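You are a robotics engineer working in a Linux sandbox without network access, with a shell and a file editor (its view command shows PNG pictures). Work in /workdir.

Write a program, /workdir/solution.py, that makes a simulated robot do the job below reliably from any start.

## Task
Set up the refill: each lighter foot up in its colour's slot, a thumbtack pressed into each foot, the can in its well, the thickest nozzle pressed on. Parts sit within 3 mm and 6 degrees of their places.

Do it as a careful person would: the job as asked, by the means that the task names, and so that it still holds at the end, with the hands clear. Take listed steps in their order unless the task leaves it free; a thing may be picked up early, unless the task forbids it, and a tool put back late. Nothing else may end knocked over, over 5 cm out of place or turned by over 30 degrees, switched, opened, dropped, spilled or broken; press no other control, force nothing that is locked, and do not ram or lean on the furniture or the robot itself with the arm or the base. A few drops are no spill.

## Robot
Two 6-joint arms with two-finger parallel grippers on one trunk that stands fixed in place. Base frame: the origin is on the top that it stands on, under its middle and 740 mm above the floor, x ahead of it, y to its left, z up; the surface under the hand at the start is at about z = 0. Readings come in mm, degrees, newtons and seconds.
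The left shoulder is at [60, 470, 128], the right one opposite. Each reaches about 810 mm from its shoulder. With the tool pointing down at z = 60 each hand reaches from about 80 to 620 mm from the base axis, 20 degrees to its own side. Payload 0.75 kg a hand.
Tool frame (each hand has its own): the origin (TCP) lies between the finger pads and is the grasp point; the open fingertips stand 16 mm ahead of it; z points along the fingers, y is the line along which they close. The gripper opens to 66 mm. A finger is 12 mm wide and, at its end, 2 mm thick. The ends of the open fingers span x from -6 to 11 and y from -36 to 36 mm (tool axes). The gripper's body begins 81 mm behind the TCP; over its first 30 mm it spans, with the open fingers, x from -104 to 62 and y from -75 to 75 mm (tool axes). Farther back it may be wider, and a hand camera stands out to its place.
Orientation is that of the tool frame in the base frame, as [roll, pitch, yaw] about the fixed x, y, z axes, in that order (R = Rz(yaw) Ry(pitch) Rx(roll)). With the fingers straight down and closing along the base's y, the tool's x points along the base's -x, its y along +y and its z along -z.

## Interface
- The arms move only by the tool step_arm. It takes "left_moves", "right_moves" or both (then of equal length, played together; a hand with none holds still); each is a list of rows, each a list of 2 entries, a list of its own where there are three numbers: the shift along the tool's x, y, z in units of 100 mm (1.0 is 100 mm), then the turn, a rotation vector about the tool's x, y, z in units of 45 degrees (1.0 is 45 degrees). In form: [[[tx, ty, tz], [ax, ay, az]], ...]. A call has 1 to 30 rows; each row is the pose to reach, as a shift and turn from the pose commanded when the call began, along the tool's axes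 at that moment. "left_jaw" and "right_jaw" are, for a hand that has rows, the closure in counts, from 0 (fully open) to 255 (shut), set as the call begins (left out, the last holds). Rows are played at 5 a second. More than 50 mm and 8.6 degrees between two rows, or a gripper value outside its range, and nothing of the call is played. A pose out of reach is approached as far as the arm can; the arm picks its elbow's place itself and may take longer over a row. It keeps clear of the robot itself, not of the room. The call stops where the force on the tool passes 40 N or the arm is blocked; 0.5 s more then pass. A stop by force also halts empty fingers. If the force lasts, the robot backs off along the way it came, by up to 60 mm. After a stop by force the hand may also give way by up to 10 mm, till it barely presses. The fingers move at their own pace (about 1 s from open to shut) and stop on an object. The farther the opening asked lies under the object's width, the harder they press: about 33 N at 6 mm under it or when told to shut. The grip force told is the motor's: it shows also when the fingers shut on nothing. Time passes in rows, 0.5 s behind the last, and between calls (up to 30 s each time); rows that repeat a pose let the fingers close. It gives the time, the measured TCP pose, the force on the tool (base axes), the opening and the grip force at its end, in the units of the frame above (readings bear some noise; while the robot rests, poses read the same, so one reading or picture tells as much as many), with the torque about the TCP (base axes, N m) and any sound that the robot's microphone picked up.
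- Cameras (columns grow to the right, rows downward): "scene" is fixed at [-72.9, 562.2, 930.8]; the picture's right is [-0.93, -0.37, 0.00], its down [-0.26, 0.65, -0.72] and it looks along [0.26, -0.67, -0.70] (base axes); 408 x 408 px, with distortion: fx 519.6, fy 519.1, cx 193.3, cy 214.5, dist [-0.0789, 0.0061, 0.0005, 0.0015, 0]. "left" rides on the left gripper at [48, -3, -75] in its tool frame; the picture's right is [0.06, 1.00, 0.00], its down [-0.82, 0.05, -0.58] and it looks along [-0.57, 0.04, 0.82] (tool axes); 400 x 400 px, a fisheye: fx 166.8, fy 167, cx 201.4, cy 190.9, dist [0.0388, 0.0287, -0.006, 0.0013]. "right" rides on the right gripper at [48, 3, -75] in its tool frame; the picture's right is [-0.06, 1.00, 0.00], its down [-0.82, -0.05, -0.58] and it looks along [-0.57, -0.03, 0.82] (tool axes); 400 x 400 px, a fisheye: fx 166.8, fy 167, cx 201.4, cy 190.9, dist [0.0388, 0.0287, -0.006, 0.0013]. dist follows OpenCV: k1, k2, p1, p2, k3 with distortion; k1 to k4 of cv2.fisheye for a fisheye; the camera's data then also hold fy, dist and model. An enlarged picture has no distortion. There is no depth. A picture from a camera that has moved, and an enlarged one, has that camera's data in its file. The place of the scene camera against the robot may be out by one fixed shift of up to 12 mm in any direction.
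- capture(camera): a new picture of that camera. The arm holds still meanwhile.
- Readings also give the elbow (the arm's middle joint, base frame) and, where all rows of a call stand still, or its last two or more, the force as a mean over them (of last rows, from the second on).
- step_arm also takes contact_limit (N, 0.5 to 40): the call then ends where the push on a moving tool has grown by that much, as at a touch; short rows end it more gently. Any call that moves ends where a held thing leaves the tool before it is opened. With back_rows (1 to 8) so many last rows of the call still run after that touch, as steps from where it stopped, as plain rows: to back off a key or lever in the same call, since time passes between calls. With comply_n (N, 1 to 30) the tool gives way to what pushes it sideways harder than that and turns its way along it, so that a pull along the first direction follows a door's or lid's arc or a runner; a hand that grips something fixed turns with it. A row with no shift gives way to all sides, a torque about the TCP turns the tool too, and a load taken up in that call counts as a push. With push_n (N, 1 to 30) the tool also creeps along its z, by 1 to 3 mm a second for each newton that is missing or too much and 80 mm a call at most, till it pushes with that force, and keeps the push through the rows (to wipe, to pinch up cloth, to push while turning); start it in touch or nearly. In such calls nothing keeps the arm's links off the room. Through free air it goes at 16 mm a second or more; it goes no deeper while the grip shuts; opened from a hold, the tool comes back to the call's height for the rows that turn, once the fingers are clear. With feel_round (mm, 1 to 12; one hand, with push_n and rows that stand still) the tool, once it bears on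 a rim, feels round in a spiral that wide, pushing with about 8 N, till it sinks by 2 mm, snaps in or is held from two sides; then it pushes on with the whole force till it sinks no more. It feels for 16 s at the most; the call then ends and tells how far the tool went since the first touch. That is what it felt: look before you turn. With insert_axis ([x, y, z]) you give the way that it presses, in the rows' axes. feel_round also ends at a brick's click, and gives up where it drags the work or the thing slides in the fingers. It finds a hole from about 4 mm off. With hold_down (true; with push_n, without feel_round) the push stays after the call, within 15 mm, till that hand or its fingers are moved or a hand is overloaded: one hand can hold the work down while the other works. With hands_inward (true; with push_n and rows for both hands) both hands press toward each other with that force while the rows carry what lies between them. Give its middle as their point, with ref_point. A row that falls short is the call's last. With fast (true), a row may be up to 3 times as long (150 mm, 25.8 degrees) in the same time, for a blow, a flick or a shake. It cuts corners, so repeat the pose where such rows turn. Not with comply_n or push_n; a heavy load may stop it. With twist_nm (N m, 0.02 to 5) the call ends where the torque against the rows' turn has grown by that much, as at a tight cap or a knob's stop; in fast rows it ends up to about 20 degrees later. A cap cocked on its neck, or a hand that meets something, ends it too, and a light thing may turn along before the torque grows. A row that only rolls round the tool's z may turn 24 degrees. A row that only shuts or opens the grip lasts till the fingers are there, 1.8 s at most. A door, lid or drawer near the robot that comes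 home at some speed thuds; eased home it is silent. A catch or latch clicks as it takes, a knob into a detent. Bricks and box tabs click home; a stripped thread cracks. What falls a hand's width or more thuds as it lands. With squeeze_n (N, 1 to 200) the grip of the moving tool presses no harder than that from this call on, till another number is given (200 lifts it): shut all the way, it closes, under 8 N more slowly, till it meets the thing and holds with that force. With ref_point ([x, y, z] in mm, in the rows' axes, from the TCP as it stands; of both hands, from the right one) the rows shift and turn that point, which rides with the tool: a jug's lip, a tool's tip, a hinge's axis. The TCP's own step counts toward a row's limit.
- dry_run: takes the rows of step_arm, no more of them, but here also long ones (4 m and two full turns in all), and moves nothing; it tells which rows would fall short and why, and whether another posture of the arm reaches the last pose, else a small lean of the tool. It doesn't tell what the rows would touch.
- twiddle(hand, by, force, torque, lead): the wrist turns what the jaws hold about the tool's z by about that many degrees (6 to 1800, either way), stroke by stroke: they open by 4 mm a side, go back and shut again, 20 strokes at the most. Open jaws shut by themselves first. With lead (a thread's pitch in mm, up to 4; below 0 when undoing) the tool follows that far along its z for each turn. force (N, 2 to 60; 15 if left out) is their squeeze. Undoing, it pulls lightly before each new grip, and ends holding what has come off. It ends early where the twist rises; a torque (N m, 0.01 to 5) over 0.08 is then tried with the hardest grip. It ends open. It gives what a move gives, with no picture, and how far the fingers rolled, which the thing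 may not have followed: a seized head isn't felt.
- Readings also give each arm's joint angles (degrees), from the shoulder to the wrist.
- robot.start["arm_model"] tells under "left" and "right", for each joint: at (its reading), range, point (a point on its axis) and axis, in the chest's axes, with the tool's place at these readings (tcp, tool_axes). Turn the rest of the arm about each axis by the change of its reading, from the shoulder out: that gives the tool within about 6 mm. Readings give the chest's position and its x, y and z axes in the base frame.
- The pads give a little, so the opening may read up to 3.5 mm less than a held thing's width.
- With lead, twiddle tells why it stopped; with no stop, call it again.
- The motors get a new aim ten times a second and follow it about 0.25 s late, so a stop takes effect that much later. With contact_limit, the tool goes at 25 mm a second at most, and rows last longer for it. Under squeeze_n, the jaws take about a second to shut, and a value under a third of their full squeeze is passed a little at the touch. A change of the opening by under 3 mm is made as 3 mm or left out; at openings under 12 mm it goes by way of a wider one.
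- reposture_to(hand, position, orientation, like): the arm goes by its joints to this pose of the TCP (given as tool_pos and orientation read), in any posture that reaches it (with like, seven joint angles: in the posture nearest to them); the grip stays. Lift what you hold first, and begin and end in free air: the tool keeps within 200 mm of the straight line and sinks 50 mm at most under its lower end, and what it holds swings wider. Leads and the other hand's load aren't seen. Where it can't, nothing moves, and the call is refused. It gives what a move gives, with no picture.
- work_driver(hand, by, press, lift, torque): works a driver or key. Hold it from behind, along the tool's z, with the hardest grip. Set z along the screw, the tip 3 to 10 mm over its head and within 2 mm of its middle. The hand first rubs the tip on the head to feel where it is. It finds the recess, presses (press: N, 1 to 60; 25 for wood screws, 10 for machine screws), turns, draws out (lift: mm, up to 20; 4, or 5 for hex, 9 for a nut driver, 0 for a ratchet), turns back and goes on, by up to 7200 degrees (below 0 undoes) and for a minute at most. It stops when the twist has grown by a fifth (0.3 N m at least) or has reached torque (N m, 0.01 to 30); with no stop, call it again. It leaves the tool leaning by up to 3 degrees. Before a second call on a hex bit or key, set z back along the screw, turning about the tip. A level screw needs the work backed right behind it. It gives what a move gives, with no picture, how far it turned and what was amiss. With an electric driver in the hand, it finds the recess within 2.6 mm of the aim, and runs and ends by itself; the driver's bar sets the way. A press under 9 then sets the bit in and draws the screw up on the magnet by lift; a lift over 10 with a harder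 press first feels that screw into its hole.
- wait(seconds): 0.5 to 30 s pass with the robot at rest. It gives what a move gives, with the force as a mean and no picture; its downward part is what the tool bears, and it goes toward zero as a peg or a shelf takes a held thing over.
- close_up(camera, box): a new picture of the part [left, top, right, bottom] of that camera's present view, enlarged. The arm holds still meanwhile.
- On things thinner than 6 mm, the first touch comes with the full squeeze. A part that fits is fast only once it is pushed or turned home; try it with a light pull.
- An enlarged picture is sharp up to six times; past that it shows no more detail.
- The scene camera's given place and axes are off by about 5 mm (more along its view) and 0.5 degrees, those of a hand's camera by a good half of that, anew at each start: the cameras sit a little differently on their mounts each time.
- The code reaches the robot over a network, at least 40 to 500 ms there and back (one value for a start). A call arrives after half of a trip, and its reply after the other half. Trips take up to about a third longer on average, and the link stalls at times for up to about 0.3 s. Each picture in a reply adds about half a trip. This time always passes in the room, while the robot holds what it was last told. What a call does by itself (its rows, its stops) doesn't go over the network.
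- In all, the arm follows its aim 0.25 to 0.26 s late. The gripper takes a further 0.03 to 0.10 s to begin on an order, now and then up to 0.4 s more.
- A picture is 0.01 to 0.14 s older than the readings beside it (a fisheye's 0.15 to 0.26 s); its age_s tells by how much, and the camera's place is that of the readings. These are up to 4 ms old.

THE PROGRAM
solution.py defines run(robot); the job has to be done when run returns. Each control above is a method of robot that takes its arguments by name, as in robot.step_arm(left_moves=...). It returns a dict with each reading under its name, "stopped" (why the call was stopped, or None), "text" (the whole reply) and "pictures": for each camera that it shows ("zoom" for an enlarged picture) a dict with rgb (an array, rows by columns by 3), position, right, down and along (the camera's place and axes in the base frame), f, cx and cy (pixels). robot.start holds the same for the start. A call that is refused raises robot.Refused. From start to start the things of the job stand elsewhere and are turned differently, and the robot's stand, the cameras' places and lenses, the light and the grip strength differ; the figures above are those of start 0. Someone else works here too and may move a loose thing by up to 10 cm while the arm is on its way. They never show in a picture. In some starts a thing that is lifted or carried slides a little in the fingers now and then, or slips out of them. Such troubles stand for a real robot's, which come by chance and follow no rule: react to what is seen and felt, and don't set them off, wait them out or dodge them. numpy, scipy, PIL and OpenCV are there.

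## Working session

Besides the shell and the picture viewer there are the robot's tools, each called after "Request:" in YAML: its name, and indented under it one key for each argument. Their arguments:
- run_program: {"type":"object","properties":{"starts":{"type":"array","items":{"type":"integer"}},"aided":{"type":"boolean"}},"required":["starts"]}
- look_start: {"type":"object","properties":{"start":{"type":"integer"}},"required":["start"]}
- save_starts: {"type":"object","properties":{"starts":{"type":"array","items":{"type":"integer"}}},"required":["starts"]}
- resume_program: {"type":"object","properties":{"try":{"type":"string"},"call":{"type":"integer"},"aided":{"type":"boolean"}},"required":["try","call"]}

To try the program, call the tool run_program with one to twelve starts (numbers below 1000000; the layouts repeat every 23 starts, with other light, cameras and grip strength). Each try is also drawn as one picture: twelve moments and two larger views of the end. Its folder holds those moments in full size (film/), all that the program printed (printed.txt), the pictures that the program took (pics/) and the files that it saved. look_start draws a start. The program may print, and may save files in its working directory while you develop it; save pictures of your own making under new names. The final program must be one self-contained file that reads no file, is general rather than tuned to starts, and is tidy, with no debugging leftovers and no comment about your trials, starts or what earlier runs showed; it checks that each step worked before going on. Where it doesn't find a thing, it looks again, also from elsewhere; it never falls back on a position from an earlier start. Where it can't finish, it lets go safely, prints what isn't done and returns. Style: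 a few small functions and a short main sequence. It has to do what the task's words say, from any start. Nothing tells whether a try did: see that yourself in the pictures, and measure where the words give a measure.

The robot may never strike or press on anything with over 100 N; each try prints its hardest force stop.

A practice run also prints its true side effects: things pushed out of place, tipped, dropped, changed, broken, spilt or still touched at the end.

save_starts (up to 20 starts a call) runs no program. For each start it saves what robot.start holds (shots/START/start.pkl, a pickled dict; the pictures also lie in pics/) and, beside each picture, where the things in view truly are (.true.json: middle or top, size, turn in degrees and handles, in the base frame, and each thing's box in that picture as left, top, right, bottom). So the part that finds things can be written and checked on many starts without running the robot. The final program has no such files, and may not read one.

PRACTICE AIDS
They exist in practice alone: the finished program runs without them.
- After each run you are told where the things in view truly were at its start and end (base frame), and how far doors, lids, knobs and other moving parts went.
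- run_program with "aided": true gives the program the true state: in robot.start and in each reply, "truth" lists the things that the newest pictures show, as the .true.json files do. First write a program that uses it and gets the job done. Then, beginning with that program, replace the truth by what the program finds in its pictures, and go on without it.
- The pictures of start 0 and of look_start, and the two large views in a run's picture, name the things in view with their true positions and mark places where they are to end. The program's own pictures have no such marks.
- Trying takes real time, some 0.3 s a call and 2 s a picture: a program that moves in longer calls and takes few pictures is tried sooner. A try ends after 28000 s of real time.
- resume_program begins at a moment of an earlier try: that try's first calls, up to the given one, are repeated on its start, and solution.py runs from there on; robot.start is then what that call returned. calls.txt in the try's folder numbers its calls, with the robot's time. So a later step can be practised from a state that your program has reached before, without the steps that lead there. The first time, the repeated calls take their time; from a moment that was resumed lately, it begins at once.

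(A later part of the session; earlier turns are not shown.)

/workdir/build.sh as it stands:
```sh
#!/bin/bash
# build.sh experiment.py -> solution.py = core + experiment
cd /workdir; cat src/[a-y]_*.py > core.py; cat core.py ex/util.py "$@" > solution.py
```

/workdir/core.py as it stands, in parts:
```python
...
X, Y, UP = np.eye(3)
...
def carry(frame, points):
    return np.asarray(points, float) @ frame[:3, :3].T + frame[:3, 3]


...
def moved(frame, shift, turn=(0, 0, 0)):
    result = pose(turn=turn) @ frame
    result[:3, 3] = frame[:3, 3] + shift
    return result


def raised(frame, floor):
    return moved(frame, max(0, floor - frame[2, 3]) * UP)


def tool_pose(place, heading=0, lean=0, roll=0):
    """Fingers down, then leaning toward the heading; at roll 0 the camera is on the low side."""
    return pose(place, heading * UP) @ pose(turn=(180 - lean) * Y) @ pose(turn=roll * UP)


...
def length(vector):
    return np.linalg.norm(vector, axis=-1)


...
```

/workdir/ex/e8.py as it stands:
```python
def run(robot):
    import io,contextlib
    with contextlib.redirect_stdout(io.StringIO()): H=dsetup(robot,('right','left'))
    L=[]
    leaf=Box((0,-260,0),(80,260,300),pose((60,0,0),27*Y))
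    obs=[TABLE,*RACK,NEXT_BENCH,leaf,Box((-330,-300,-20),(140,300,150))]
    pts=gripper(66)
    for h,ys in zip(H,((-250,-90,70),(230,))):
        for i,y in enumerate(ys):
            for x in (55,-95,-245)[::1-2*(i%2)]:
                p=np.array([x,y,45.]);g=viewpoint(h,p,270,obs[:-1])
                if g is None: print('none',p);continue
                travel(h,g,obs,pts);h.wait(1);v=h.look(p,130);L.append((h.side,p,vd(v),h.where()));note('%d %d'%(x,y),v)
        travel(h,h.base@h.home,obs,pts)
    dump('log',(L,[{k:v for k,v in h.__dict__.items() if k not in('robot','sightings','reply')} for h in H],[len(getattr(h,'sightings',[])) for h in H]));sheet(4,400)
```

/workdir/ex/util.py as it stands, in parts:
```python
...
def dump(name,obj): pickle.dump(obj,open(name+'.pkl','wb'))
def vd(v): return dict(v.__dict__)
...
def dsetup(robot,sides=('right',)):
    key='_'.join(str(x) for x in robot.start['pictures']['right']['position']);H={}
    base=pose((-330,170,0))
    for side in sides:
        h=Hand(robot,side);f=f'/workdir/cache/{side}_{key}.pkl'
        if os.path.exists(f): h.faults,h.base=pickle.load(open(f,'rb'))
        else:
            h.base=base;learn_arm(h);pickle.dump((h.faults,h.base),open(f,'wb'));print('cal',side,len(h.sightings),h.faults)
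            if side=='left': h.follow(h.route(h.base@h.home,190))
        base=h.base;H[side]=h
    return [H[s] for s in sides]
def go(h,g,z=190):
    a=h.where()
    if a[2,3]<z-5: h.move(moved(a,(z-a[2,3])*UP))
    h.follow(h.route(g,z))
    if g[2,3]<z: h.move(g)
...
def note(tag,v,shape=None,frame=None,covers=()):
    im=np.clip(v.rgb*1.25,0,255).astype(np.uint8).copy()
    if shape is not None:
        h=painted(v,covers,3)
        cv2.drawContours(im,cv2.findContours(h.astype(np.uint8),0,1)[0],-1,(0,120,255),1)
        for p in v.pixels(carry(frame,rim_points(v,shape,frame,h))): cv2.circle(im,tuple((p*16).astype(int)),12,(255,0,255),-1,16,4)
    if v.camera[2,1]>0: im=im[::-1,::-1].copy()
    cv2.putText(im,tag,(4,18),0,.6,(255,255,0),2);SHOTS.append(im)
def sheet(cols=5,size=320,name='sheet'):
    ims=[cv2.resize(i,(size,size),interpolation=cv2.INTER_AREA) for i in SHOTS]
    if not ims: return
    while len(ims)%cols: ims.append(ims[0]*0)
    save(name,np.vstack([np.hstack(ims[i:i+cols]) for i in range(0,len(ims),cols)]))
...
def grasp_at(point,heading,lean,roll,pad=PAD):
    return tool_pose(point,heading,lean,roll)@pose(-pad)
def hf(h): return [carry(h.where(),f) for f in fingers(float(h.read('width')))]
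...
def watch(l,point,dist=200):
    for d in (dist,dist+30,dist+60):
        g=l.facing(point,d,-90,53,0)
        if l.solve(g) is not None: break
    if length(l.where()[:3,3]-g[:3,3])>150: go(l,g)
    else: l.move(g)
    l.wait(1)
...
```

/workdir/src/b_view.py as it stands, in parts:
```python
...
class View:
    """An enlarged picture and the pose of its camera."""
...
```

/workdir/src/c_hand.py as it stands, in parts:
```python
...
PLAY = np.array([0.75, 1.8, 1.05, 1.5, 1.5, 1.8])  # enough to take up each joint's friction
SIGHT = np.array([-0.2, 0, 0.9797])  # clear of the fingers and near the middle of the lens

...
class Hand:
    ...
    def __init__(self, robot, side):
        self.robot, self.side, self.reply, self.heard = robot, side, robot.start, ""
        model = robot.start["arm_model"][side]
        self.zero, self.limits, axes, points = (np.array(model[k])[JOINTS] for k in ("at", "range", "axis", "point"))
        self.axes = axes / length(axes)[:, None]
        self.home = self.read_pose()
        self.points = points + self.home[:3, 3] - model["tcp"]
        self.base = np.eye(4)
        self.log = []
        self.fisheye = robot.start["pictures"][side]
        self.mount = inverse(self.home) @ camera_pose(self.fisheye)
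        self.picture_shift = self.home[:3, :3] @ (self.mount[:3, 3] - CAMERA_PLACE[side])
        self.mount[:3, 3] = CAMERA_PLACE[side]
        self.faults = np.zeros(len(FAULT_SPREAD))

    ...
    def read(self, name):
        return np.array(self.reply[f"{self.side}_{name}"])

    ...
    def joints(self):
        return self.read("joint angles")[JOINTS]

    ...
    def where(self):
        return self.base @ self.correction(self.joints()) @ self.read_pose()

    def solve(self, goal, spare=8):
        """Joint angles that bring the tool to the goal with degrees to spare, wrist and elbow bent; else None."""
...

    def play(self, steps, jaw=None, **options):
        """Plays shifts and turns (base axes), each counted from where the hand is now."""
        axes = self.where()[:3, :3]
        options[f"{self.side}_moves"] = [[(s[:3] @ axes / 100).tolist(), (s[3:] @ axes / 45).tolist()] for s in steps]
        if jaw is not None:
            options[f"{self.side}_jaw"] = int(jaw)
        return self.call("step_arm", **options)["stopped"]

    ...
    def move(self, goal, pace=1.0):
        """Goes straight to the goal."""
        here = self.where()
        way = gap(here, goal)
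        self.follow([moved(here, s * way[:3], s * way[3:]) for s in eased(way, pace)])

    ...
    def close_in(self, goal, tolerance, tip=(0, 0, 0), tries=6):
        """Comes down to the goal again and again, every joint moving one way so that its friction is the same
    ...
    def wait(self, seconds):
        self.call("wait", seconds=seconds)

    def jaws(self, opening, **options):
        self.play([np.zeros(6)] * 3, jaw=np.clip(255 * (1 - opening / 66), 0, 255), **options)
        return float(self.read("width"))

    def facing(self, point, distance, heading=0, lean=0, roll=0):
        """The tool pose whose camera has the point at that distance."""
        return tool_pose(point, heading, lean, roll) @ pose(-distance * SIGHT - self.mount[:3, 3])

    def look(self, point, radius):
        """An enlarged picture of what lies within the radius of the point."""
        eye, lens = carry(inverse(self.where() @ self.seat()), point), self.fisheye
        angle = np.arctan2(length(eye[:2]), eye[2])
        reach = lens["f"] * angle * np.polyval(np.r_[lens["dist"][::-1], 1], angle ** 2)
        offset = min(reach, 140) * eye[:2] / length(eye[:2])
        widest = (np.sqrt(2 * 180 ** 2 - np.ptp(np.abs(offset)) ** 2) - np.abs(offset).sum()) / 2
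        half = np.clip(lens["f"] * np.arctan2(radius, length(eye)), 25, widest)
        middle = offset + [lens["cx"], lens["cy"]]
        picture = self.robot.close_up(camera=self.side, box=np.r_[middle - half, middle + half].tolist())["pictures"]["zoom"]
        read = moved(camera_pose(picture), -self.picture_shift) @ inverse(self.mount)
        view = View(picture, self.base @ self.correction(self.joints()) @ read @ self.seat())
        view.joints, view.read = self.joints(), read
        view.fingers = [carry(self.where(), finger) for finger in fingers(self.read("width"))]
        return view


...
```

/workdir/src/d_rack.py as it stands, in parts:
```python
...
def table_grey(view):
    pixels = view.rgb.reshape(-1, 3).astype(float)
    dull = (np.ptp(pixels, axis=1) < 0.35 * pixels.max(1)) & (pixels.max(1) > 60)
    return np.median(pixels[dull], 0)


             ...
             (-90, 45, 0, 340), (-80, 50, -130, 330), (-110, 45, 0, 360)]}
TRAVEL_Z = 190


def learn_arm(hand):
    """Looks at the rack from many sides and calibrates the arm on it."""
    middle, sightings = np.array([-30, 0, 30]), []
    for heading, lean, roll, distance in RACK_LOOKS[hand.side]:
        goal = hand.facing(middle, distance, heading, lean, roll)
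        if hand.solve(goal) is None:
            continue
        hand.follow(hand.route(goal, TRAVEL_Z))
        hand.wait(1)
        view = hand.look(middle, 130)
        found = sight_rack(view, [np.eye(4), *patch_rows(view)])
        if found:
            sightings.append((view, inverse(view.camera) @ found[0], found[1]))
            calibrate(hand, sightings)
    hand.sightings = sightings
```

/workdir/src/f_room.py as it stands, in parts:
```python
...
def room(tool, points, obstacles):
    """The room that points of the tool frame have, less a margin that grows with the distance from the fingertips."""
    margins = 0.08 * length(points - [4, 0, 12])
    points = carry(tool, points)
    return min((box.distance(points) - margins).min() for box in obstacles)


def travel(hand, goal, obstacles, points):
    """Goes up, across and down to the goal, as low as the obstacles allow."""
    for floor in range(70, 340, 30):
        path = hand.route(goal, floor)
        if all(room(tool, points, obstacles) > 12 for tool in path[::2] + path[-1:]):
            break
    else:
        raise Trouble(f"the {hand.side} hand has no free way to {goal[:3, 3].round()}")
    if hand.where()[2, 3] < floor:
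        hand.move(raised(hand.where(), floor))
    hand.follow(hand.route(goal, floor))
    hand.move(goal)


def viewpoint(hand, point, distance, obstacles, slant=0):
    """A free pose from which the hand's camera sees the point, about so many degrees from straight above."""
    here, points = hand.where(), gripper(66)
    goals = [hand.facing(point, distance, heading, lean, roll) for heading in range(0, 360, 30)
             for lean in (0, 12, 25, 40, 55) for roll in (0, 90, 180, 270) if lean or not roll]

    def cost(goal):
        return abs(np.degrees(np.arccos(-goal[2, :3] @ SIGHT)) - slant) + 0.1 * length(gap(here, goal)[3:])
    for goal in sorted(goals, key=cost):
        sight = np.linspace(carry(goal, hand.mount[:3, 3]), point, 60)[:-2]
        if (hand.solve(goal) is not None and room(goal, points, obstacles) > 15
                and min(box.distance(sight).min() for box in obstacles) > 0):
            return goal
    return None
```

View /workdir/tmp/a.png

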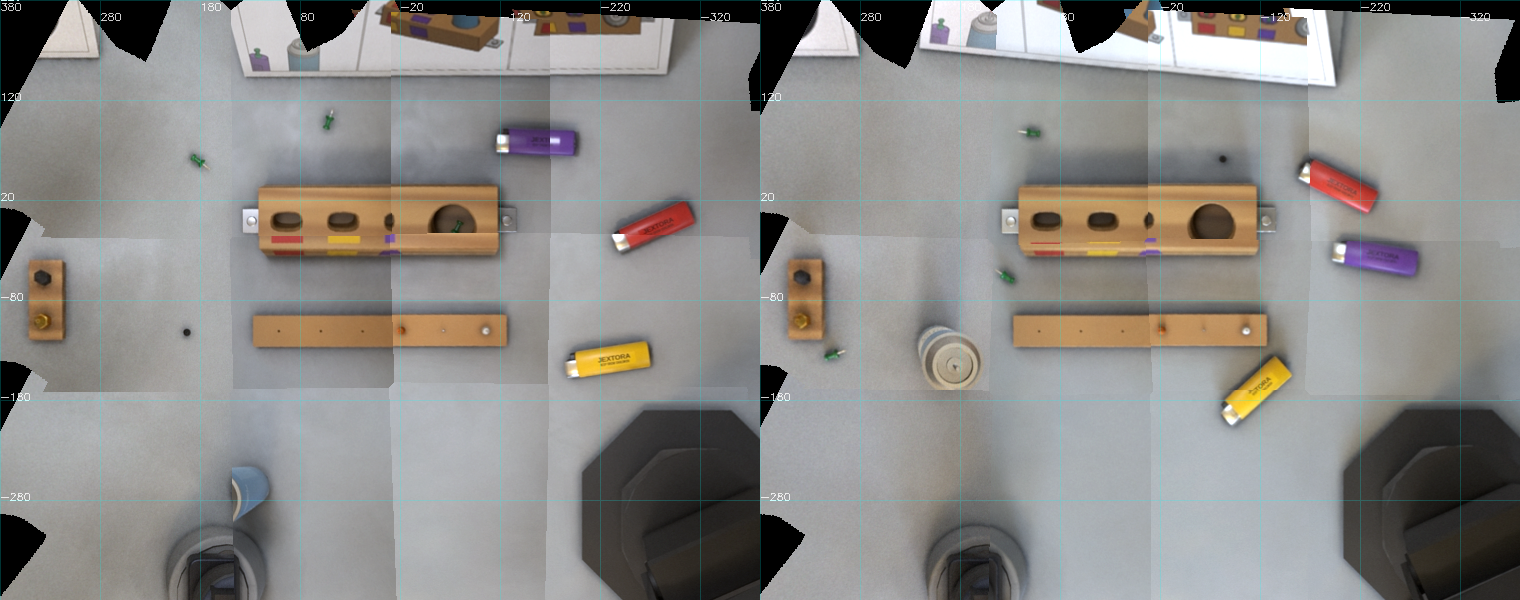

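```bash
cd /workdir && python - <<'E'
s=open('src/c_hand.py').read()
s=s.replace('''        view.joints, view.read = self.joints(), read
''','''        view.joints, view.read, view.scale = self.joints(), read, length(eye) / picture["f"]
        view.grey = table_grey(view) if self.grey is None else self.grey
''').replace('''        self.base = np.eye(4)
''','''        self.base, self.grey = np.eye(4), None
''')
open('src/c_hand.py','w').write(s)
s=open('src/d_rack.py').read()
s=s.replace('''    hand.sightings = sightings
''','''    hand.sightings = sightings
    hand.grey = np.median([view.grey for view, _, _ in sightings], 0)
''')
open('src/d_rack.py','w').write(s)
E
cat > ex/e9.py <<'E'
def run(robot):
    h,l=dsetup(robot,('right','left'))
    go(h,h.facing(np.array([0,-75,20]),130,0,-11.5));h.wait(1);v=h.look(np.array([0,-75,20]),32);note('well',v);L=[vd(v)]
    for op in (0,12,18):
        g=grasp_at(np.array([0,-75,40]),0,0,0,np.array([0,0,16.7]));h.jaws(op);go(h,moved(g,10*UP),100);h.close_in(g,.8);o=[]
        if op==0: watch(l,np.array([0,-75,40]),200)
        for k in range(24):
            h.play([np.r_[-2*UP,0,0,0]]*2);f=h.read('contact_force');p=carry(h.where(),[0,0,16.7])
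            if p[2]<24: o.append('%.1f:%.0f'%(p[2],f[2]))
            if f[2]>14: break
        print(op,h.read('width'),p,' '.join(o));v=l.look(np.array([0,-75,40]),40);note('in %d'%op,v);v=h.look(np.array([0,-75,25]),35);note('in',v)
        h.move(moved(h.where(),40*UP))
    # finger profile seen from the left camera
    for ro in (0,90,45):
        h.jaws(12);g=tool_pose((-60,-20,150),0,0,ro);h.move(g);h.move(g);
        if ro==0: l.move(l.facing(np.array([-60,-20,150]),200,-90,65,0));l.wait(1)
        v=l.look(np.array([-60,-20,155]),35);note('f',v,hf(h)[:1],np.eye(4));L.append((vd(v),h.where(),h.read('width')))
    dump('log',L);sheet(5,320)
E
./build.sh ex/e9.py
```

```text
(no output)
```

Request:
run_program:
  starts: [4]

```text
start 4: the program ran to its end; ended at 154 s after 102 calls; force stops 0; side effects: none; picture: runs/024_start4/film.png
truly, at the start (base frame, mm): empty lighter middle [193.0, -343.0, 7.0], turned -25.0 degrees; empty lighter middle [269.0, -424.0, 7.0], turned -1.0 degrees; empty lighter middle [357.0, -397.0, 7.0], turned -2.0 degrees; small gas can middle [279.0, -23.0, 70.0], turned -4.0 degrees; thumbtack middle [169.0, -27.0, 4.0], turned -147.0 degrees; thumbtack middle [291.0, -106.0, 4.0], turned -103.0 degrees; thumbtack middle [312.0, 39.0, 4.0], turned 29.0 degrees; burner tube middle [335.0, 295.0, 104.0], turned -90.0 degrees; wind shield middle [335.0, 295.0, 109.0], turned -90.0 degrees; scrap tray middle [265.0, 455.0, 9.0], turned -90.0 degrees; bench burner middle [335.0, 295.0, 38.0], turned -90.0 degrees; burner leaflet middle [614.0, 325.0, 133.0], turned -90.0 degrees; sooty jet middle [295.0, 165.0, 21.0], turned -90.0 degrees; new jet middle [255.0, 165.0, 21.0], turned -90.0 degrees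; refill leaflet middle [587.0, -188.0, 133.0], turned -81.0 degrees; light switch rocker middle [736.0, -500.0, 453.0], turned to 7.0 degrees (shut -7.0, open 7.0)
truly, at the end (base frame, mm): empty lighter middle [193.0, -343.0, 7.0], turned -25.0 degrees; empty lighter middle [269.0, -424.0, 7.0], turned -1.0 degrees; empty lighter middle [357.0, -397.0, 7.0], turned -2.0 degrees; small gas can middle [279.0, -23.0, 70.0], turned -4.0 degrees; thumbtack middle [169.0, -27.0, 4.0], turned -147.0 degrees; thumbtack middle [291.0, -106.0, 4.0], turned -103.0 degrees; thumbtack middle [312.0, 39.0, 4.0], turned 29.0 degrees; middling adapter nozzle middle [245.0, -190.0, 20.0], turned -90.0 degrees; thin adapter nozzle middle [245.0, -270.0, 20.0], turned -90.0 degrees; refill leaflet middle [587.0, -188.0, 133.0], turned -81.0 degrees; new jet middle [255.0, 165.0, 21.0], turned -90.0 degrees; burner tube middle [335.0, 295.0, 104.0], turned -90.0 degrees; wind shield middle [335.0, 295.0, 109.0], turned -90.0 degrees; bench burner middle [335.0, 295.0, 38.0], turned -90.0 degrees
truly, parts that move: light switch rocker turns from -7 (shut) to 7 (open) degrees: 7 at the start, 7 to 7 on the way, 7 at the end
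  return _methods._mean(a, axis=axis, dtype=dtype,
  ret = um.true_divide(
0 0.0 [  2.21 -76.65   7.93] 23.0:4 20.8:3 18.6:2 16.5:2 14.5:3 12.6:3 10.7:4 8.7:2 7.9:7 7.9:14
12 10.9 [  3.38 -73.94  14.26] 22.6:2 20.2:4 19.0:4 17.9:6 16.9:8 15.1:7 14.5:12 14.3:16
18 17.2 [  4.06 -73.86  19.18] 22.5:5 21.7:6 21.3:7 20.6:9 19.3:14 19.2:19
```

View /workdir/runs/024_start4/sheet.png

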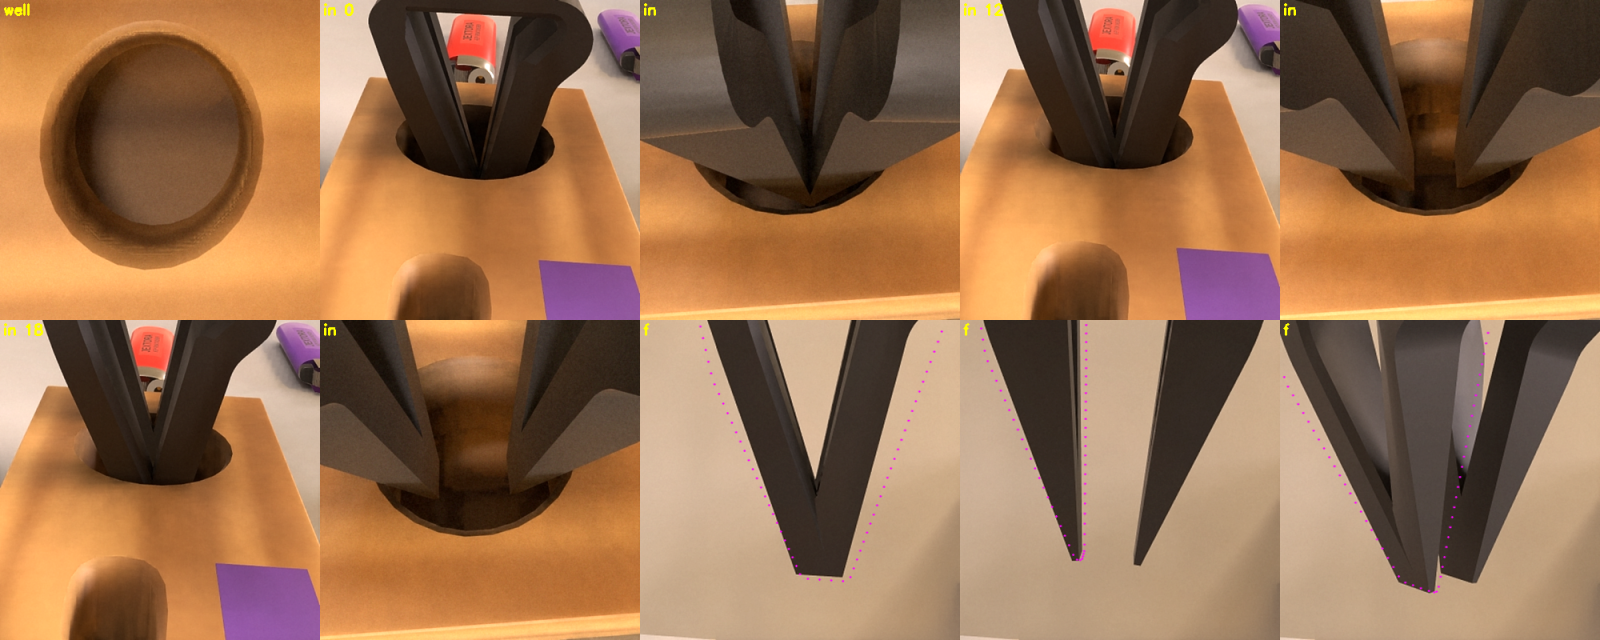

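```bash
cd /workdir && python - <<'E'
s=open('src/f_room.py').read()
s=s.replace('''        if all(room(tool, points, obstacles) > 12 for tool in path[::2] + path[-1:]):
            break''','''        if all(room(tool, points, obstacles) > 12 for tool in path[::2] + path[-1:]):
            break''')
s=s.replace('''        if (hand.solve(goal) is not None and room''','''        if (hand.reaches(goal) and room''')
open('src/f_room.py','w').write(s)
s=open('src/c_hand.py').read()
s=s.replace('''    def play(self, steps''','''    def reaches(self, goal):
        return all(self.solve(tool) is not None for tool in (goal, raised(goal, TRAVEL_Z)))

    def play(self, steps''').replace('''SIGHT = np''','''TRAVEL_Z = 190
SIGHT = np''')
open('src/c_hand.py','w').write(s)
s=open('src/d_rack.py').read()
s=s.replace('TRAVEL_Z = 190\n','').replace('if hand.solve(goal) is None:','if not hand.reaches(goal):')
open('src/d_rack.py','w').write(s)
s=open('ex/util.py').read()
s=s.replace("f=f'/workdir/cache/{side}_{key}.pkl'","f=f'/workdir/cache/{side}_{key}.pkl';h.grey=table_grey(View(robot.start['pictures'][side],np.eye(4)))")
open('ex/util.py','w').write(s)
E
./build.sh ex/e8.py
```

```text
(no output)
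```

Request:
run_program:
  starts: [1,10,11,12,13,14,15,16,17,18,19]

```text
start 1: the program ran to its end; ended at 95 s after 55 calls; force stops 0; side effects: none; picture: runs/025_start1/film.png
truly, at the start (base frame, mm): empty lighter middle [199.0, -361.0, 7.0], turned -25.0 degrees; empty lighter middle [286.0, -357.0, 7.0], turned -6.0 degrees; empty lighter middle [422.0, -429.0, 7.0], turned -3.0 degrees; small gas can middle [424.0, -152.0, 70.0], turned -13.0 degrees; thumbtack middle [266.0, -7.0, 4.0], turned -141.0 degrees; thumbtack middle [213.0, -46.0, 4.0], turned -86.0 degrees; burner tube middle [335.0, 295.0, 104.0], turned -90.0 degrees; wind shield middle [335.0, 295.0, 109.0], turned -90.0 degrees; scrap tray middle [265.0, 455.0, 9.0], turned -90.0 degrees; bench burner middle [335.0, 295.0, 38.0], turned -90.0 degrees; burner leaflet middle [614.0, 325.0, 133.0], turned -90.0 degrees; thin adapter nozzle middle [245.0, -270.0, 20.0], turned -90.0 degrees; refill leaflet middle [613.0, -229.0, 133.0], turned -87.0 degrees; middling adapter nozzle middle [245.0, -190.0, 20.0], turned -90.0 degrees; sooty jet middle [295.0, 165.0, 21.0], turned -90.0 degrees; new jet middle [255.0, 165.0, 21.0], turned -90.0 degrees
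truly, at the end (base frame, mm): empty lighter middle [199.0, -361.0, 7.0], turned -25.0 degrees; empty lighter middle [286.0, -357.0, 7.0], turned -6.0 degrees; empty lighter middle [422.0, -429.0, 7.0], turned -3.0 degrees; small gas can middle [424.0, -152.0, 70.0], turned -13.0 degrees; thumbtack middle [266.0, -7.0, 4.0], turned -141.0 degrees; thumbtack middle [213.0, -46.0, 4.0], turned -86.0 degrees; burner tube middle [335.0, 295.0, 104.0], turned -90.0 degrees; wind shield middle [335.0, 295.0, 109.0], turned -90.0 degrees; scrap tray middle [265.0, 455.0, 9.0], turned -90.0 degrees; bench burner middle [335.0, 295.0, 38.0], turned -90.0 degrees; burner leaflet middle [614.0, 325.0, 133.0], turned -90.0 degrees; thin adapter nozzle middle [245.0, -270.0, 20.0], turned -90.0 degrees; refill leaflet middle [613.0, -229.0, 133.0], turned -87.0 degrees; middling adapter nozzle middle [245.0, -190.0, 20.0], turned -90.0 degrees; sooty jet middle [295.0, 165.0, 21.0], turned -90.0 degrees; new jet middle [255.0, 165.0, 21.0], turned -90.0 degrees

start 10: the program ran to its end; ended at 246 s after 123 calls; force stops 0; side effects: none; picture: runs/025_start10/film.png
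truly, at the start (base frame, mm): empty lighter middle [158.0, -277.0, 7.0], turned 24.0 degrees; empty lighter middle [297.0, -405.0, 7.0], turned 7.0 degrees; empty lighter middle [375.0, -430.0, 7.0], turned 2.0 degrees; small gas can middle [279.0, 35.0, 70.0], turned 125.0 degrees; burner tube middle [335.0, 295.0, 104.0], turned -90.0 degrees; wind shield middle [335.0, 295.0, 109.0], turned -90.0 degrees; scrap tray middle [265.0, 455.0, 9.0], turned -90.0 degrees; bench burner middle [335.0, 295.0, 38.0], turned -90.0 degrees; burner leaflet middle [614.0, 325.0, 133.0], turned -90.0 degrees; sooty jet middle [295.0, 165.0, 21.0], turned -90.0 degrees; new jet middle [255.0, 165.0, 21.0], turned -90.0 degrees
truly, at the end (base frame, mm): empty lighter middle [158.0, -277.0, 7.0], turned 24.0 degrees; empty lighter middle [297.0, -405.0, 7.0], turned 7.0 degrees; empty lighter middle [375.0, -430.0, 7.0], turned 2.0 degrees; small gas can middle [279.0, 35.0, 70.0], turned 125.0 degrees; thick adapter nozzle middle [160.0, -106.0, 6.0], turned 93.0 degrees; burner tube middle [335.0, 295.0, 104.0], turned -90.0 degrees; wind shield middle [335.0, 295.0, 109.0], turned -90.0 degrees; scrap tray middle [265.0, 455.0, 9.0], turned -90.0 degrees; bench burner middle [335.0, 295.0, 38.0], turned -90.0 degrees; burner leaflet middle [614.0, 325.0, 133.0], turned -90.0 degrees; sooty jet middle [295.0, 165.0, 21.0], turned -90.0 degrees; new jet middle [255.0, 165.0, 21.0], turned -90.0 degrees
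truly, parts that move: light switch rocker turns from -7 (shut) to 7 (open) degrees: 7 at the start, 7 to 7 on the way, 7 at the end

start 11: the program ran to its end; ended at 79 s after 53 calls; force stops 0; side effects: none; picture: runs/025_start11/film.png
truly, at the start (base frame, mm): empty lighter middle [125.0, -335.0, 7.0], turned 9.0 degrees; empty lighter middle [280.0, -411.0, 7.0], turned 25.0 degrees; empty lighter middle [364.0, -424.0, 7.0], turned 30.0 degrees; small gas can middle [422.0, -250.0, 70.0], turned 87.0 degrees; thumbtack middle [397.0, 30.0, 4.0], turned 157.0 degrees; thumbtack middle [106.0, -161.0, 4.0], turned 167.0 degrees; thumbtack middle [243.0, 23.0, 4.0], turned -107.0 degrees; thick adapter nozzle middle [187.0, -280.0, 3.0], turned 56.0 degrees; burner tube middle [335.0, 295.0, 104.0], turned -90.0 degrees; wind shield middle [335.0, 295.0, 109.0], turned -90.0 degrees; scrap tray middle [265.0, 455.0, 9.0], turned -90.0 degrees; bench burner middle [335.0, 295.0, 38.0], turned -90.0 degrees; burner leaflet middle [614.0, 325.0, 133.0], turned -90.0 degrees; sooty jet middle [295.0, 165.0, 21.0], turned -90.0 degrees; new jet middle [255.0, 165.0, 21.0], turned -90.0 degrees; light switch rocker middle [736.0, -500.0, 453.0], turned to 7.0 degrees (shut -7.0, open 7.0)
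truly, at the end (base frame, mm): empty lighter middle [125.0, -335.0, 7.0], turned 9.0 degrees; empty lighter middle [280.0, -411.0, 7.0], turned 25.0 degrees; empty lighter middle [364.0, -424.0, 7.0], turned 30.0 degrees; small gas can middle [422.0, -250.0, 70.0], turned 87.0 degrees; thumbtack middle [397.0, 30.0, 4.0], turned 157.0 degrees; thumbtack middle [106.0, -161.0, 4.0], turned 167.0 degrees; thumbtack middle [243.0, 23.0, 4.0], turned -107.0 degrees; thick adapter nozzle middle [187.0, -280.0, 3.0], turned 56.0 degrees; burner tube middle [335.0, 295.0, 104.0], turned -90.0 degrees; wind shield middle [335.0, 295.0, 109.0], turned -90.0 degrees; scrap tray middle [265.0, 455.0, 9.0], turned -90.0 degrees; bench burner middle [335.0, 295.0, 38.0], turned -90.0 degrees; burner leaflet middle [614.0, 325.0, 133.0], turned -90.0 degrees; sooty jet middle [295.0, 165.0, 21.0], turned -90.0 degrees; new jet middle [255.0, 165.0, 21.0], turned -90.0 degrees; light switch rocker middle [736.0, -500.0, 453.0], turned to 7.0 degrees (shut -7.0, open 7.0)
truly, parts that move: light switch rocker turns from -7 (shut) to 7 (open) degrees: 7 at the start, 7 to 7 on the way, 7 at the end

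start 12: the program ran to its end; ended at 220 s after 119 calls; force stops 0; side effects: none; picture: runs/025_start12/film.png
truly, at the start (base frame, mm): empty lighter middle [148.0, -308.0, 7.0], turned -32.0 degrees; empty lighter middle [328.0, -376.0, 7.0], turned -8.0 degrees; empty lighter middle [412.0, -407.0, 7.0], turned -21.0 degrees; small gas can middle [310.0, 42.0, 70.0], turned -66.0 degrees; thumbtack middle [224.0, 49.0, 4.0], turned 73.0 degrees; thumbtack middle [127.0, -165.0, 4.0], turned -104.0 degrees; thumbtack middle [149.0, -209.0, 4.0], turned 153.0 degrees; thick adapter nozzle middle [186.0, -208.0, 6.0], turned 15.0 degrees; burner tube middle [335.0, 295.0, 104.0], turned -90.0 degrees; wind shield middle [335.0, 295.0, 109.0], turned -90.0 degrees; scrap tray middle [265.0, 455.0, 9.0], turned -90.0 degrees; bench burner middle [335.0, 295.0, 38.0], turned -90.0 degrees; burner leaflet middle [614.0, 325.0, 133.0], turned -90.0 degrees; refill leaflet middle [567.0, -207.0, 133.0], turned -88.0 degrees; middling adapter nozzle middle [245.0, -190.0, 20.0], turned -90.0 degrees; new jet middle [255.0, 165.0, 21.0], turned -90.0 degrees
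truly, at the end (base frame, mm): empty lighter middle [148.0, -308.0, 7.0], turned -32.0 degrees; empty lighter middle [328.0, -376.0, 7.0], turned -8.0 degrees; empty lighter middle [412.0, -407.0, 7.0], turned -21.0 degrees; small gas can middle [310.0, 42.0, 70.0], turned -66.0 degrees; thumbtack middle [224.0, 49.0, 4.0], turned 73.0 degrees; thumbtack middle [127.0, -165.0, 4.0], turned -104.0 degrees; thumbtack middle [149.0, -209.0, 4.0], turned 153.0 degrees; thick adapter nozzle middle [186.0, -208.0, 6.0], turned 15.0 degrees; burner tube middle [335.0, 295.0, 104.0], turned -90.0 degrees; wind shield middle [335.0, 295.0, 109.0], turned -90.0 degrees; scrap tray middle [265.0, 455.0, 9.0], turned -90.0 degrees; burner leaflet middle [614.0, 325.0, 133.0], turned -90.0 degrees; bench burner middle [335.0, 295.0, 38.0], turned -90.0 degrees; middling adapter nozzle middle [245.0, -190.0, 20.0], turned -90.0 degrees; refill leaflet middle [567.0, -207.0, 133.0], turned -88.0 degrees; new jet middle [255.0, 165.0, 21.0], turned -90.0 degrees
truly, parts that move: light switch rocker turns from -7 (shut) to 7 (open) degrees: 7 at the start, 7 to 7 on the way, 7 at the end

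start 13: the program ran to its end; ended at 209 s after 120 calls; force stops 0; side effects: none; picture: runs/025_start13/film.png
truly, at the start (base frame, mm): empty lighter middle [170.0, -374.0, 7.0], turned -5.0 degrees; empty lighter middle [231.0, -419.0, 7.0], turned 0.0 degrees; empty lighter middle [337.0, -413.0, 7.0], turned -1.0 degrees; small gas can middle [238.0, -58.0, 70.0], turned -72.0 degrees; thumbtack middle [52.0, -298.0, 4.0], turned -5.0 degrees; burner tube middle [285.0, 295.0, 104.0], turned -90.0 degrees; wind shield middle [285.0, 295.0, 109.0], turned -90.0 degrees; burner leaflet middle [564.0, 325.0, 133.0], turned -90.0 degrees; scrap tray middle [215.0, 455.0, 9.0], turned -90.0 degrees; bench burner middle [285.0, 295.0, 38.0], turned -90.0 degrees; refill leaflet middle [478.0, -247.0, 133.0], turned -92.0 degrees; sooty jet middle [245.0, 165.0, 21.0], turned -90.0 degrees; new jet middle [205.0, 165.0, 21.0], turned -90.0 degrees
truly, at the end (base frame, mm): empty lighter middle [170.0, -374.0, 7.0], turned -5.0 degrees; empty lighter middle [231.0, -419.0, 7.0], turned 0.0 degrees; empty lighter middle [337.0, -413.0, 7.0], turned -1.0 degrees; small gas can middle [238.0, -58.0, 70.0], turned -72.0 degrees; thumbtack middle [267.0, 42.0, 4.0], turned 177.0 degrees; thumbtack middle [52.0, -298.0, 4.0], turned -5.0 degrees; burner tube middle [285.0, 295.0, 104.0], turned -90.0 degrees; wind shield middle [285.0, 295.0, 109.0], turned -90.0 degrees; burner leaflet middle [564.0, 325.0, 133.0], turned -90.0 degrees; scrap tray middle [215.0, 455.0, 9.0], turned -90.0 degrees; bench burner middle [285.0, 295.0, 38.0], turned -90.0 degrees; refill leaflet middle [478.0, -247.0, 133.0], turned -92.0 degrees; sooty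 jet middle [245.0, 165.0, 21.0], turned -90.0 degrees; new jet middle [205.0, 165.0, 21.0], turned -90.0 degrees

start 14: the program ran to its end; ended at 243 s after 122 calls; force stops 0; side effects: none; picture: runs/025_start14/film.png
truly, at the start (base frame, mm): empty lighter middle [169.0, -321.0, 7.0], turned 27.0 degrees; empty lighter middle [311.0, -354.0, 7.0], turned 5.0 degrees; empty lighter middle [363.0, -421.0, 7.0], turned 4.0 degrees; small gas can middle [177.0, -142.0, 70.0], turned -122.0 degrees; thumbtack middle [123.0, -15.0, 4.0], turned -94.0 degrees; thumbtack middle [177.0, 24.0, 4.0], turned -151.0 degrees; burner tube middle [335.0, 295.0, 104.0], turned -90.0 degrees; wind shield middle [335.0, 295.0, 109.0], turned -90.0 degrees; scrap tray middle [265.0, 455.0, 9.0], turned -90.0 degrees; bench burner middle [335.0, 295.0, 38.0], turned -90.0 degrees; burner leaflet middle [614.0, 325.0, 133.0], turned -90.0 degrees; sooty jet middle [295.0, 165.0, 21.0], turned -90.0 degrees; new jet middle [255.0, 165.0, 21.0], turned -90.0 degrees; refill leaflet middle [531.0, -179.0, 133.0], turned -87.0 degrees
truly, at the end (base frame, mm): empty lighter middle [169.0, -321.0, 7.0], turned 27.0 degrees; empty lighter middle [311.0, -354.0, 7.0], turned 5.0 degrees; empty lighter middle [363.0, -421.0, 7.0], turned 4.0 degrees; small gas can middle [177.0, -142.0, 70.0], turned -122.0 degrees; thumbtack middle [123.0, -15.0, 4.0], turned -94.0 degrees; thumbtack middle [177.0, 24.0, 4.0], turned -151.0 degrees; burner tube middle [335.0, 295.0, 104.0], turned -90.0 degrees; wind shield middle [335.0, 295.0, 109.0], turned -90.0 degrees; scrap tray middle [265.0, 455.0, 9.0], turned -90.0 degrees; bench burner middle [335.0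, 295.0, 38.0], turned -90.0 degrees; burner leaflet middle [614.0, 325.0, 133.0], turned -90.0 degrees; sooty jet middle [295.0, 165.0, 21.0], turned -90.0 degrees; new jet middle [255.0, 165.0, 21.0], turned -90.0 degrees; refill leaflet middle [531.0, -179.0, 133.0], turned -87.0 degrees
truly, parts that move: light switch rocker turns from -7 (shut) to 7 (open) degrees: 7 at the start, 7 to 7 on the way, 7 at the end

start 15: the program ran to its end; ended at 267 s after 119 calls; force stops 0; side effects: none; picture: runs/025_start15/film.png
truly, at the start (base frame, mm): empty lighter middle [235.0, -390.0, 7.0], turned 40.0 degrees; empty lighter middle [331.0, -402.0, 7.0], turned -7.0 degrees; empty lighter middle [419.0, -368.0, 7.0], turned 6.0 degrees; small gas can middle [307.0, 53.0, 70.0], turned 158.0 degrees; thumbtack middle [209.0, 15.0, 4.0], turned -129.0 degrees; thumbtack middle [281.0, -282.0, 4.0], turned 167.0 degrees; thumbtack middle [410.0, -290.0, 4.0], turned -124.0 degrees; burner tube middle [335.0, 295.0, 104.0], turned -90.0 degrees; wind shield middle [335.0, 295.0, 109.0], turned -90.0 degrees; scrap tray middle [265.0, 455.0, 9.0], turned -90.0 degrees; bench burner middle [335.0, 295.0, 38.0], turned -90.0 degrees; burner leaflet middle [614.0, 325.0, 133.0], turned -90.0 degrees; sooty jet middle [295.0, 165.0, 21.0], turned -90.0 degrees; new jet middle [255.0, 165.0, 21.0], turned -90.0 degrees
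truly, at the end (base frame, mm): empty lighter middle [235.0, -390.0, 7.0], turned 40.0 degrees; empty lighter middle [331.0, -402.0, 7.0], turned -7.0 degrees; empty lighter middle [419.0, -368.0, 7.0], turned 6.0 degrees; small gas can middle [307.0, 53.0, 70.0], turned 158.0 degrees; thumbtack middle [209.0, 15.0, 4.0], turned -129.0 degrees; thumbtack middle [281.0, -282.0, 4.0], turned 167.0 degrees; thumbtack middle [410.0, -290.0, 4.0], turned -124.0 degrees; burner tube middle [335.0, 295.0, 104.0], turned -90.0 degrees; wind shield middle [335.0, 295.0, 109.0], turned -90.0 degrees; scrap tray middle [265.0, 455.0, 9.0], turned -90.0 degrees; bench burner middle [335.0, 295.0, 38.0], turned -90.0 degrees; burner leaflet middle [614.0, 325.0, 133.0], turned -90.0 degrees; sooty jet middle [295.0, 165.0, 21.0], turned -90.0 degrees; new jet middle [255.0, 165.0, 21.0], turned -90.0 degrees

start 16: the program ran to its end; ended at 219 s after 119 calls; force stops 0; side effects: none; picture: runs/025_start16/film.png
truly, at the start (base frame, mm): empty lighter middle [124.0, -293.0, 7.0], turned 2.0 degrees; empty lighter middle [184.0, -333.0, 7.0], turned 10.0 degrees; empty lighter middle [311.0, -345.0, 7.0], turned 33.0 degrees; small gas can middle [295.0, -203.0, 70.0], turned -35.0 degrees; thumbtack middle [428.0, 22.0, 4.0], turned 152.0 degrees; thumbtack middle [193.0, 59.0, 4.0], turned 154.0 degrees; burner tube middle [335.0, 295.0, 104.0], turned -90.0 degrees; wind shield middle [335.0, 295.0, 109.0], turned -90.0 degrees; scrap tray middle [265.0, 455.0, 9.0], turned -90.0 degrees; bench burner middle [335.0, 295.0, 38.0], turned -90.0 degrees; burner leaflet middle [614.0, 325.0, 133.0], turned -90.0 degrees; sooty jet middle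 [295.0, 165.0, 21.0], turned -90.0 degrees; new jet middle [255.0, 165.0, 21.0], turned -90.0 degrees; refill leaflet middle [588.0, -192.0, 133.0], turned -92.0 degrees
truly, at the end (base frame, mm): empty lighter middle [124.0, -293.0, 7.0], turned 2.0 degrees; empty lighter middle [184.0, -333.0, 7.0], turned 10.0 degrees; empty lighter middle [311.0, -345.0, 7.0], turned 33.0 degrees; small gas can middle [295.0, -203.0, 70.0], turned -35.0 degrees; thumbtack middle [428.0, 22.0, 4.0], turned 152.0 degrees; thumbtack middle [193.0, 59.0, 4.0], turned 154.0 degrees; burner tube middle [335.0, 295.0, 104.0], turned -90.0 degrees; wind shield middle [335.0, 295.0, 109.0], turned -90.0 degrees; scrap tray middle [265.0, 455.0, 9.0], turned -90.0 degrees; bench burner middle [335.0, 295.0, 38.0], turned -90.0 degrees; burner leaflet middle [614.0, 325.0, 133.0], turned -90.0 degrees; sooty jet middle [295.0, 165.0, 21.0], turned -90.0 degrees; new jet middle [255.0, 165.0, 21.0], turned -90.0 degrees; refill leaflet middle [588.0, -192.0, 133.0], turned -92.0 degrees
truly, parts that move: light switch rocker turns from -7 (shut) to 7 (open) degrees: 7 at the start, 7 to 7 on the way, 7 at the end

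start 17: the program ran to its end; ended at 243 s after 119 calls; force stops 0; side effects: none; picture: runs/025_start17/film.png
truly, at the start (base frame, mm): empty lighter middle [129.0, -325.0, 7.0], turned 6.0 degrees; empty lighter middle [324.0, -453.0, 7.0], turned 22.0 degrees; empty lighter middle [392.0, -423.0, 7.0], turned -5.0 degrees; small gas can middle [292.0, -125.0, 70.0], turned -140.0 degrees; scrap tray middle [265.0, 405.0, 9.0], turned -90.0 degrees; burner tube middle [335.0, 245.0, 104.0], turned -90.0 degrees; wind shield middle [335.0, 245.0, 109.0], turned -90.0 degrees; bench burner middle [335.0, 245.0, 38.0], turned -90.0 degrees; burner leaflet middle [614.0, 275.0, 133.0], turned -90.0 degrees; refill leaflet middle [556.0, -320.0, 133.0], turned -81.0 degrees; sooty jet middle [295.0, 115.0, 21.0], turned -90.0 degrees; new jet middle [255.0, 115.0, 21.0], turned -90.0 degrees
truly, at the end (base frame, mm): empty lighter middle [129.0, -325.0, 7.0], turned 6.0 degrees; empty lighter middle [324.0, -453.0, 7.0], turned 22.0 degrees; empty lighter middle [392.0, -423.0, 7.0], turned -5.0 degrees; small gas can middle [292.0, -125.0, 70.0], turned -140.0 degrees; thumbtack middle [287.0, 36.0, 4.0], turned -67.0 degrees; thick adapter nozzle middle [242.0, -58.0, 3.0], turned -85.0 degrees; burner tube middle [335.0, 245.0, 104.0], turned -90.0 degrees; wind shield middle [335.0, 245.0, 109.0], turned -90.0 degrees; scrap tray middle [265.0, 405.0, 9.0], turned -90.0 degrees; bench burner middle [335.0, 245.0, 38.0], turned -90.0 degrees; burner leaflet middle [614.0, 275.0, 133.0], turned -90.0 degrees; refill leaflet middle [556.0, -320.0, 133.0], turned -81.0 degrees; sooty jet middle [295.0, 115.0, 21.0], turned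 -90.0 degrees; new jet middle [255.0, 115.0, 21.0], turned -90.0 degrees

start 18: the program ran to its end; ended at 246 s after 120 calls; force stops 0; side effects: none; picture: runs/025_start18/film.png
truly, at the start (base frame, mm): empty lighter middle [194.0, -371.0, 7.0], turned 13.0 degrees; empty lighter middle [324.0, -368.0, 7.0], turned 10.0 degrees; empty lighter middle [456.0, -391.0, 7.0], turned 0.0 degrees; small gas can middle [177.0, -208.0, 70.0], turned -145.0 degrees; thumbtack middle [136.0, -61.0, 4.0], turned -156.0 degrees; burner tube middle [335.0, 295.0, 104.0], turned -90.0 degrees; wind shield middle [335.0, 295.0, 109.0], turned -90.0 degrees; scrap tray middle [265.0, 455.0, 9.0], turned -90.0 degrees; bench burner middle [335.0, 295.0, 38.0], turned -90.0 degrees; burner leaflet middle [614.0, 325.0, 133.0], turned -90.0 degrees; sooty jet middle [295.0, 165.0, 21.0], turned -90.0 degrees; thin adapter nozzle middle [245.0, -270.0, 20.0], turned -90.0 degrees; new jet middle [255.0, 165.0, 21.0], turned -90.0 degrees; light switch rocker middle [736.0, -500.0, 453.0], turned to 7.0 degrees (shut -7.0, open 7.0); refill leaflet middle [612.0, -224.0, 133.0], turned -87.0 degrees; middling adapter nozzle middle [245.0, -190.0, 20.0], turned -90.0 degrees
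truly, at the end (base frame, mm): empty lighter middle [194.0, -371.0, 7.0], turned 13.0 degrees; empty lighter middle [324.0, -368.0, 7.0], turned 10.0 degrees; empty lighter middle [456.0, -391.0, 7.0], turned 0.0 degrees; small gas can middle [177.0, -208.0, 70.0], turned -145.0 degrees; thumbtack middle [136.0, -61.0, 4.0], turned -156.0 degrees; burner tube middle [335.0, 295.0, 104.0], turned -90.0 degrees; wind shield middle [335.0, 295.0, 109.0], turned -90.0 degrees; scrap tray middle [265.0, 455.0, 9.0], turned -90.0 degrees; bench burner middle [335.0, 295.0, 38.0], turned -90.0 degrees; burner leaflet middle [614.0, 325.0, 133.0], turned -90.0 degrees; sooty jet middle [295.0, 165.0, 21.0], turned -90.0 degrees; thin adapter nozzle middle [245.0, -270.0, 20.0], turned -90.0 degrees; light switch rocker middle [736.0, -500.0, 453.0], turned to 7.0 degrees (shut -7.0, open 7.0); new jet middle [255.0, 165.0, 21.0], turned -90.0 degrees; refill leaflet middle [612.0, -224.0, 133.0], turned -87.0 degrees; middling adapter nozzle middle [245.0, -190.0, 20.0], turned -90.0 degrees
truly, parts that move: light switch rocker turns from -7 (shut) to 7 (open) degrees: 7 at the start, 7 to 7 on the way, 7 at the end

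start 19: the program ran to its end; ended at 240 s after 122 calls; force stops 0; side effects: none; picture: runs/025_start19/film.png
truly, at the start (base frame, mm): empty lighter middle [132.0, -287.0, 7.0], turned -15.0 degrees; empty lighter middle [308.0, -367.0, 7.0], turned -8.0 degrees; empty lighter middle [444.0, -322.0, 7.0], turned -17.0 degrees; small gas can middle [116.0, -66.0, 70.0], turned 162.0 degrees; thumbtack middle [407.0, 70.0, 4.0], turned 36.0 degrees; thumbtack middle [358.0, -296.0, 9.0], turned -68.0 degrees; thumbtack middle [452.0, -153.0, 4.0], turned 22.0 degrees; burner tube middle [335.0, 295.0, 104.0], turned -90.0 degrees; wind shield middle [335.0, 295.0, 109.0], turned -90.0 degrees; scrap tray middle [265.0, 455.0, 9.0], turned -90.0 degrees; bench burner middle [335.0, 295.0, 38.0], turned -90.0 degrees; burner leaflet middle [614.0, 325.0, 133.0], turned -90.0 degrees; refill leaflet middle [601.0, -275.0, 133.0], turned -86.0 degrees; thin adapter nozzle middle [245.0, -270.0, 20.0], turned -90.0 degrees; middling adapter nozzle middle [245.0, -190.0, 20.0], turned -90.0 degrees; sooty jet middle [295.0, 165.0, 21.0], turned -90.0 degrees
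truly, at the end (base frame, mm): empty lighter middle [132.0, -287.0, 7.0], turned -15.0 degrees; empty lighter middle [308.0, -367.0, 7.0], turned -8.0 degrees; empty lighter middle [444.0, -322.0, 7.0], turned -17.0 degrees; small gas can middle [116.0, -66.0, 70.0], turned 162.0 degrees; thumbtack middle [407.0, 70.0, 4.0], turned 36.0 degrees; thumbtack middle [358.0, -296.0, 9.0], turned -68.0 degrees; thumbtack middle [452.0, -153.0, 4.0], turned 22.0 degrees; burner tube middle [335.0, 295.0, 104.0], turned -90.0 degrees; wind shield middle [335.0, 295.0, 109.0], turned -90.0 degrees; scrap tray middle [265.0, 455.0, 9.0], turned -90.0 degrees; bench burner middle [335.0, 295.0, 38.0], turned -90.0 degrees; refill leaflet middle [601.0, -275.0, 133.0], turned -86.0 degrees; thin adapter nozzle middle [245.0, -270.0, 20.0], turned -90.0 degrees; burner leaflet middle [614.0, 325.0, 133.0], turned -90.0 degrees; middling adapter nozzle middle [245.0, -190.0, 20.0], turned -90.0 degrees; sooty jet middle [295.0, 165.0, 21.0], turned -90.0 degrees
truly, parts that move: light switch rocker turns from -7 (shut) to 7 (open) degrees: 7 at the start, 7 to 7 on the way, 7 at the end
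```

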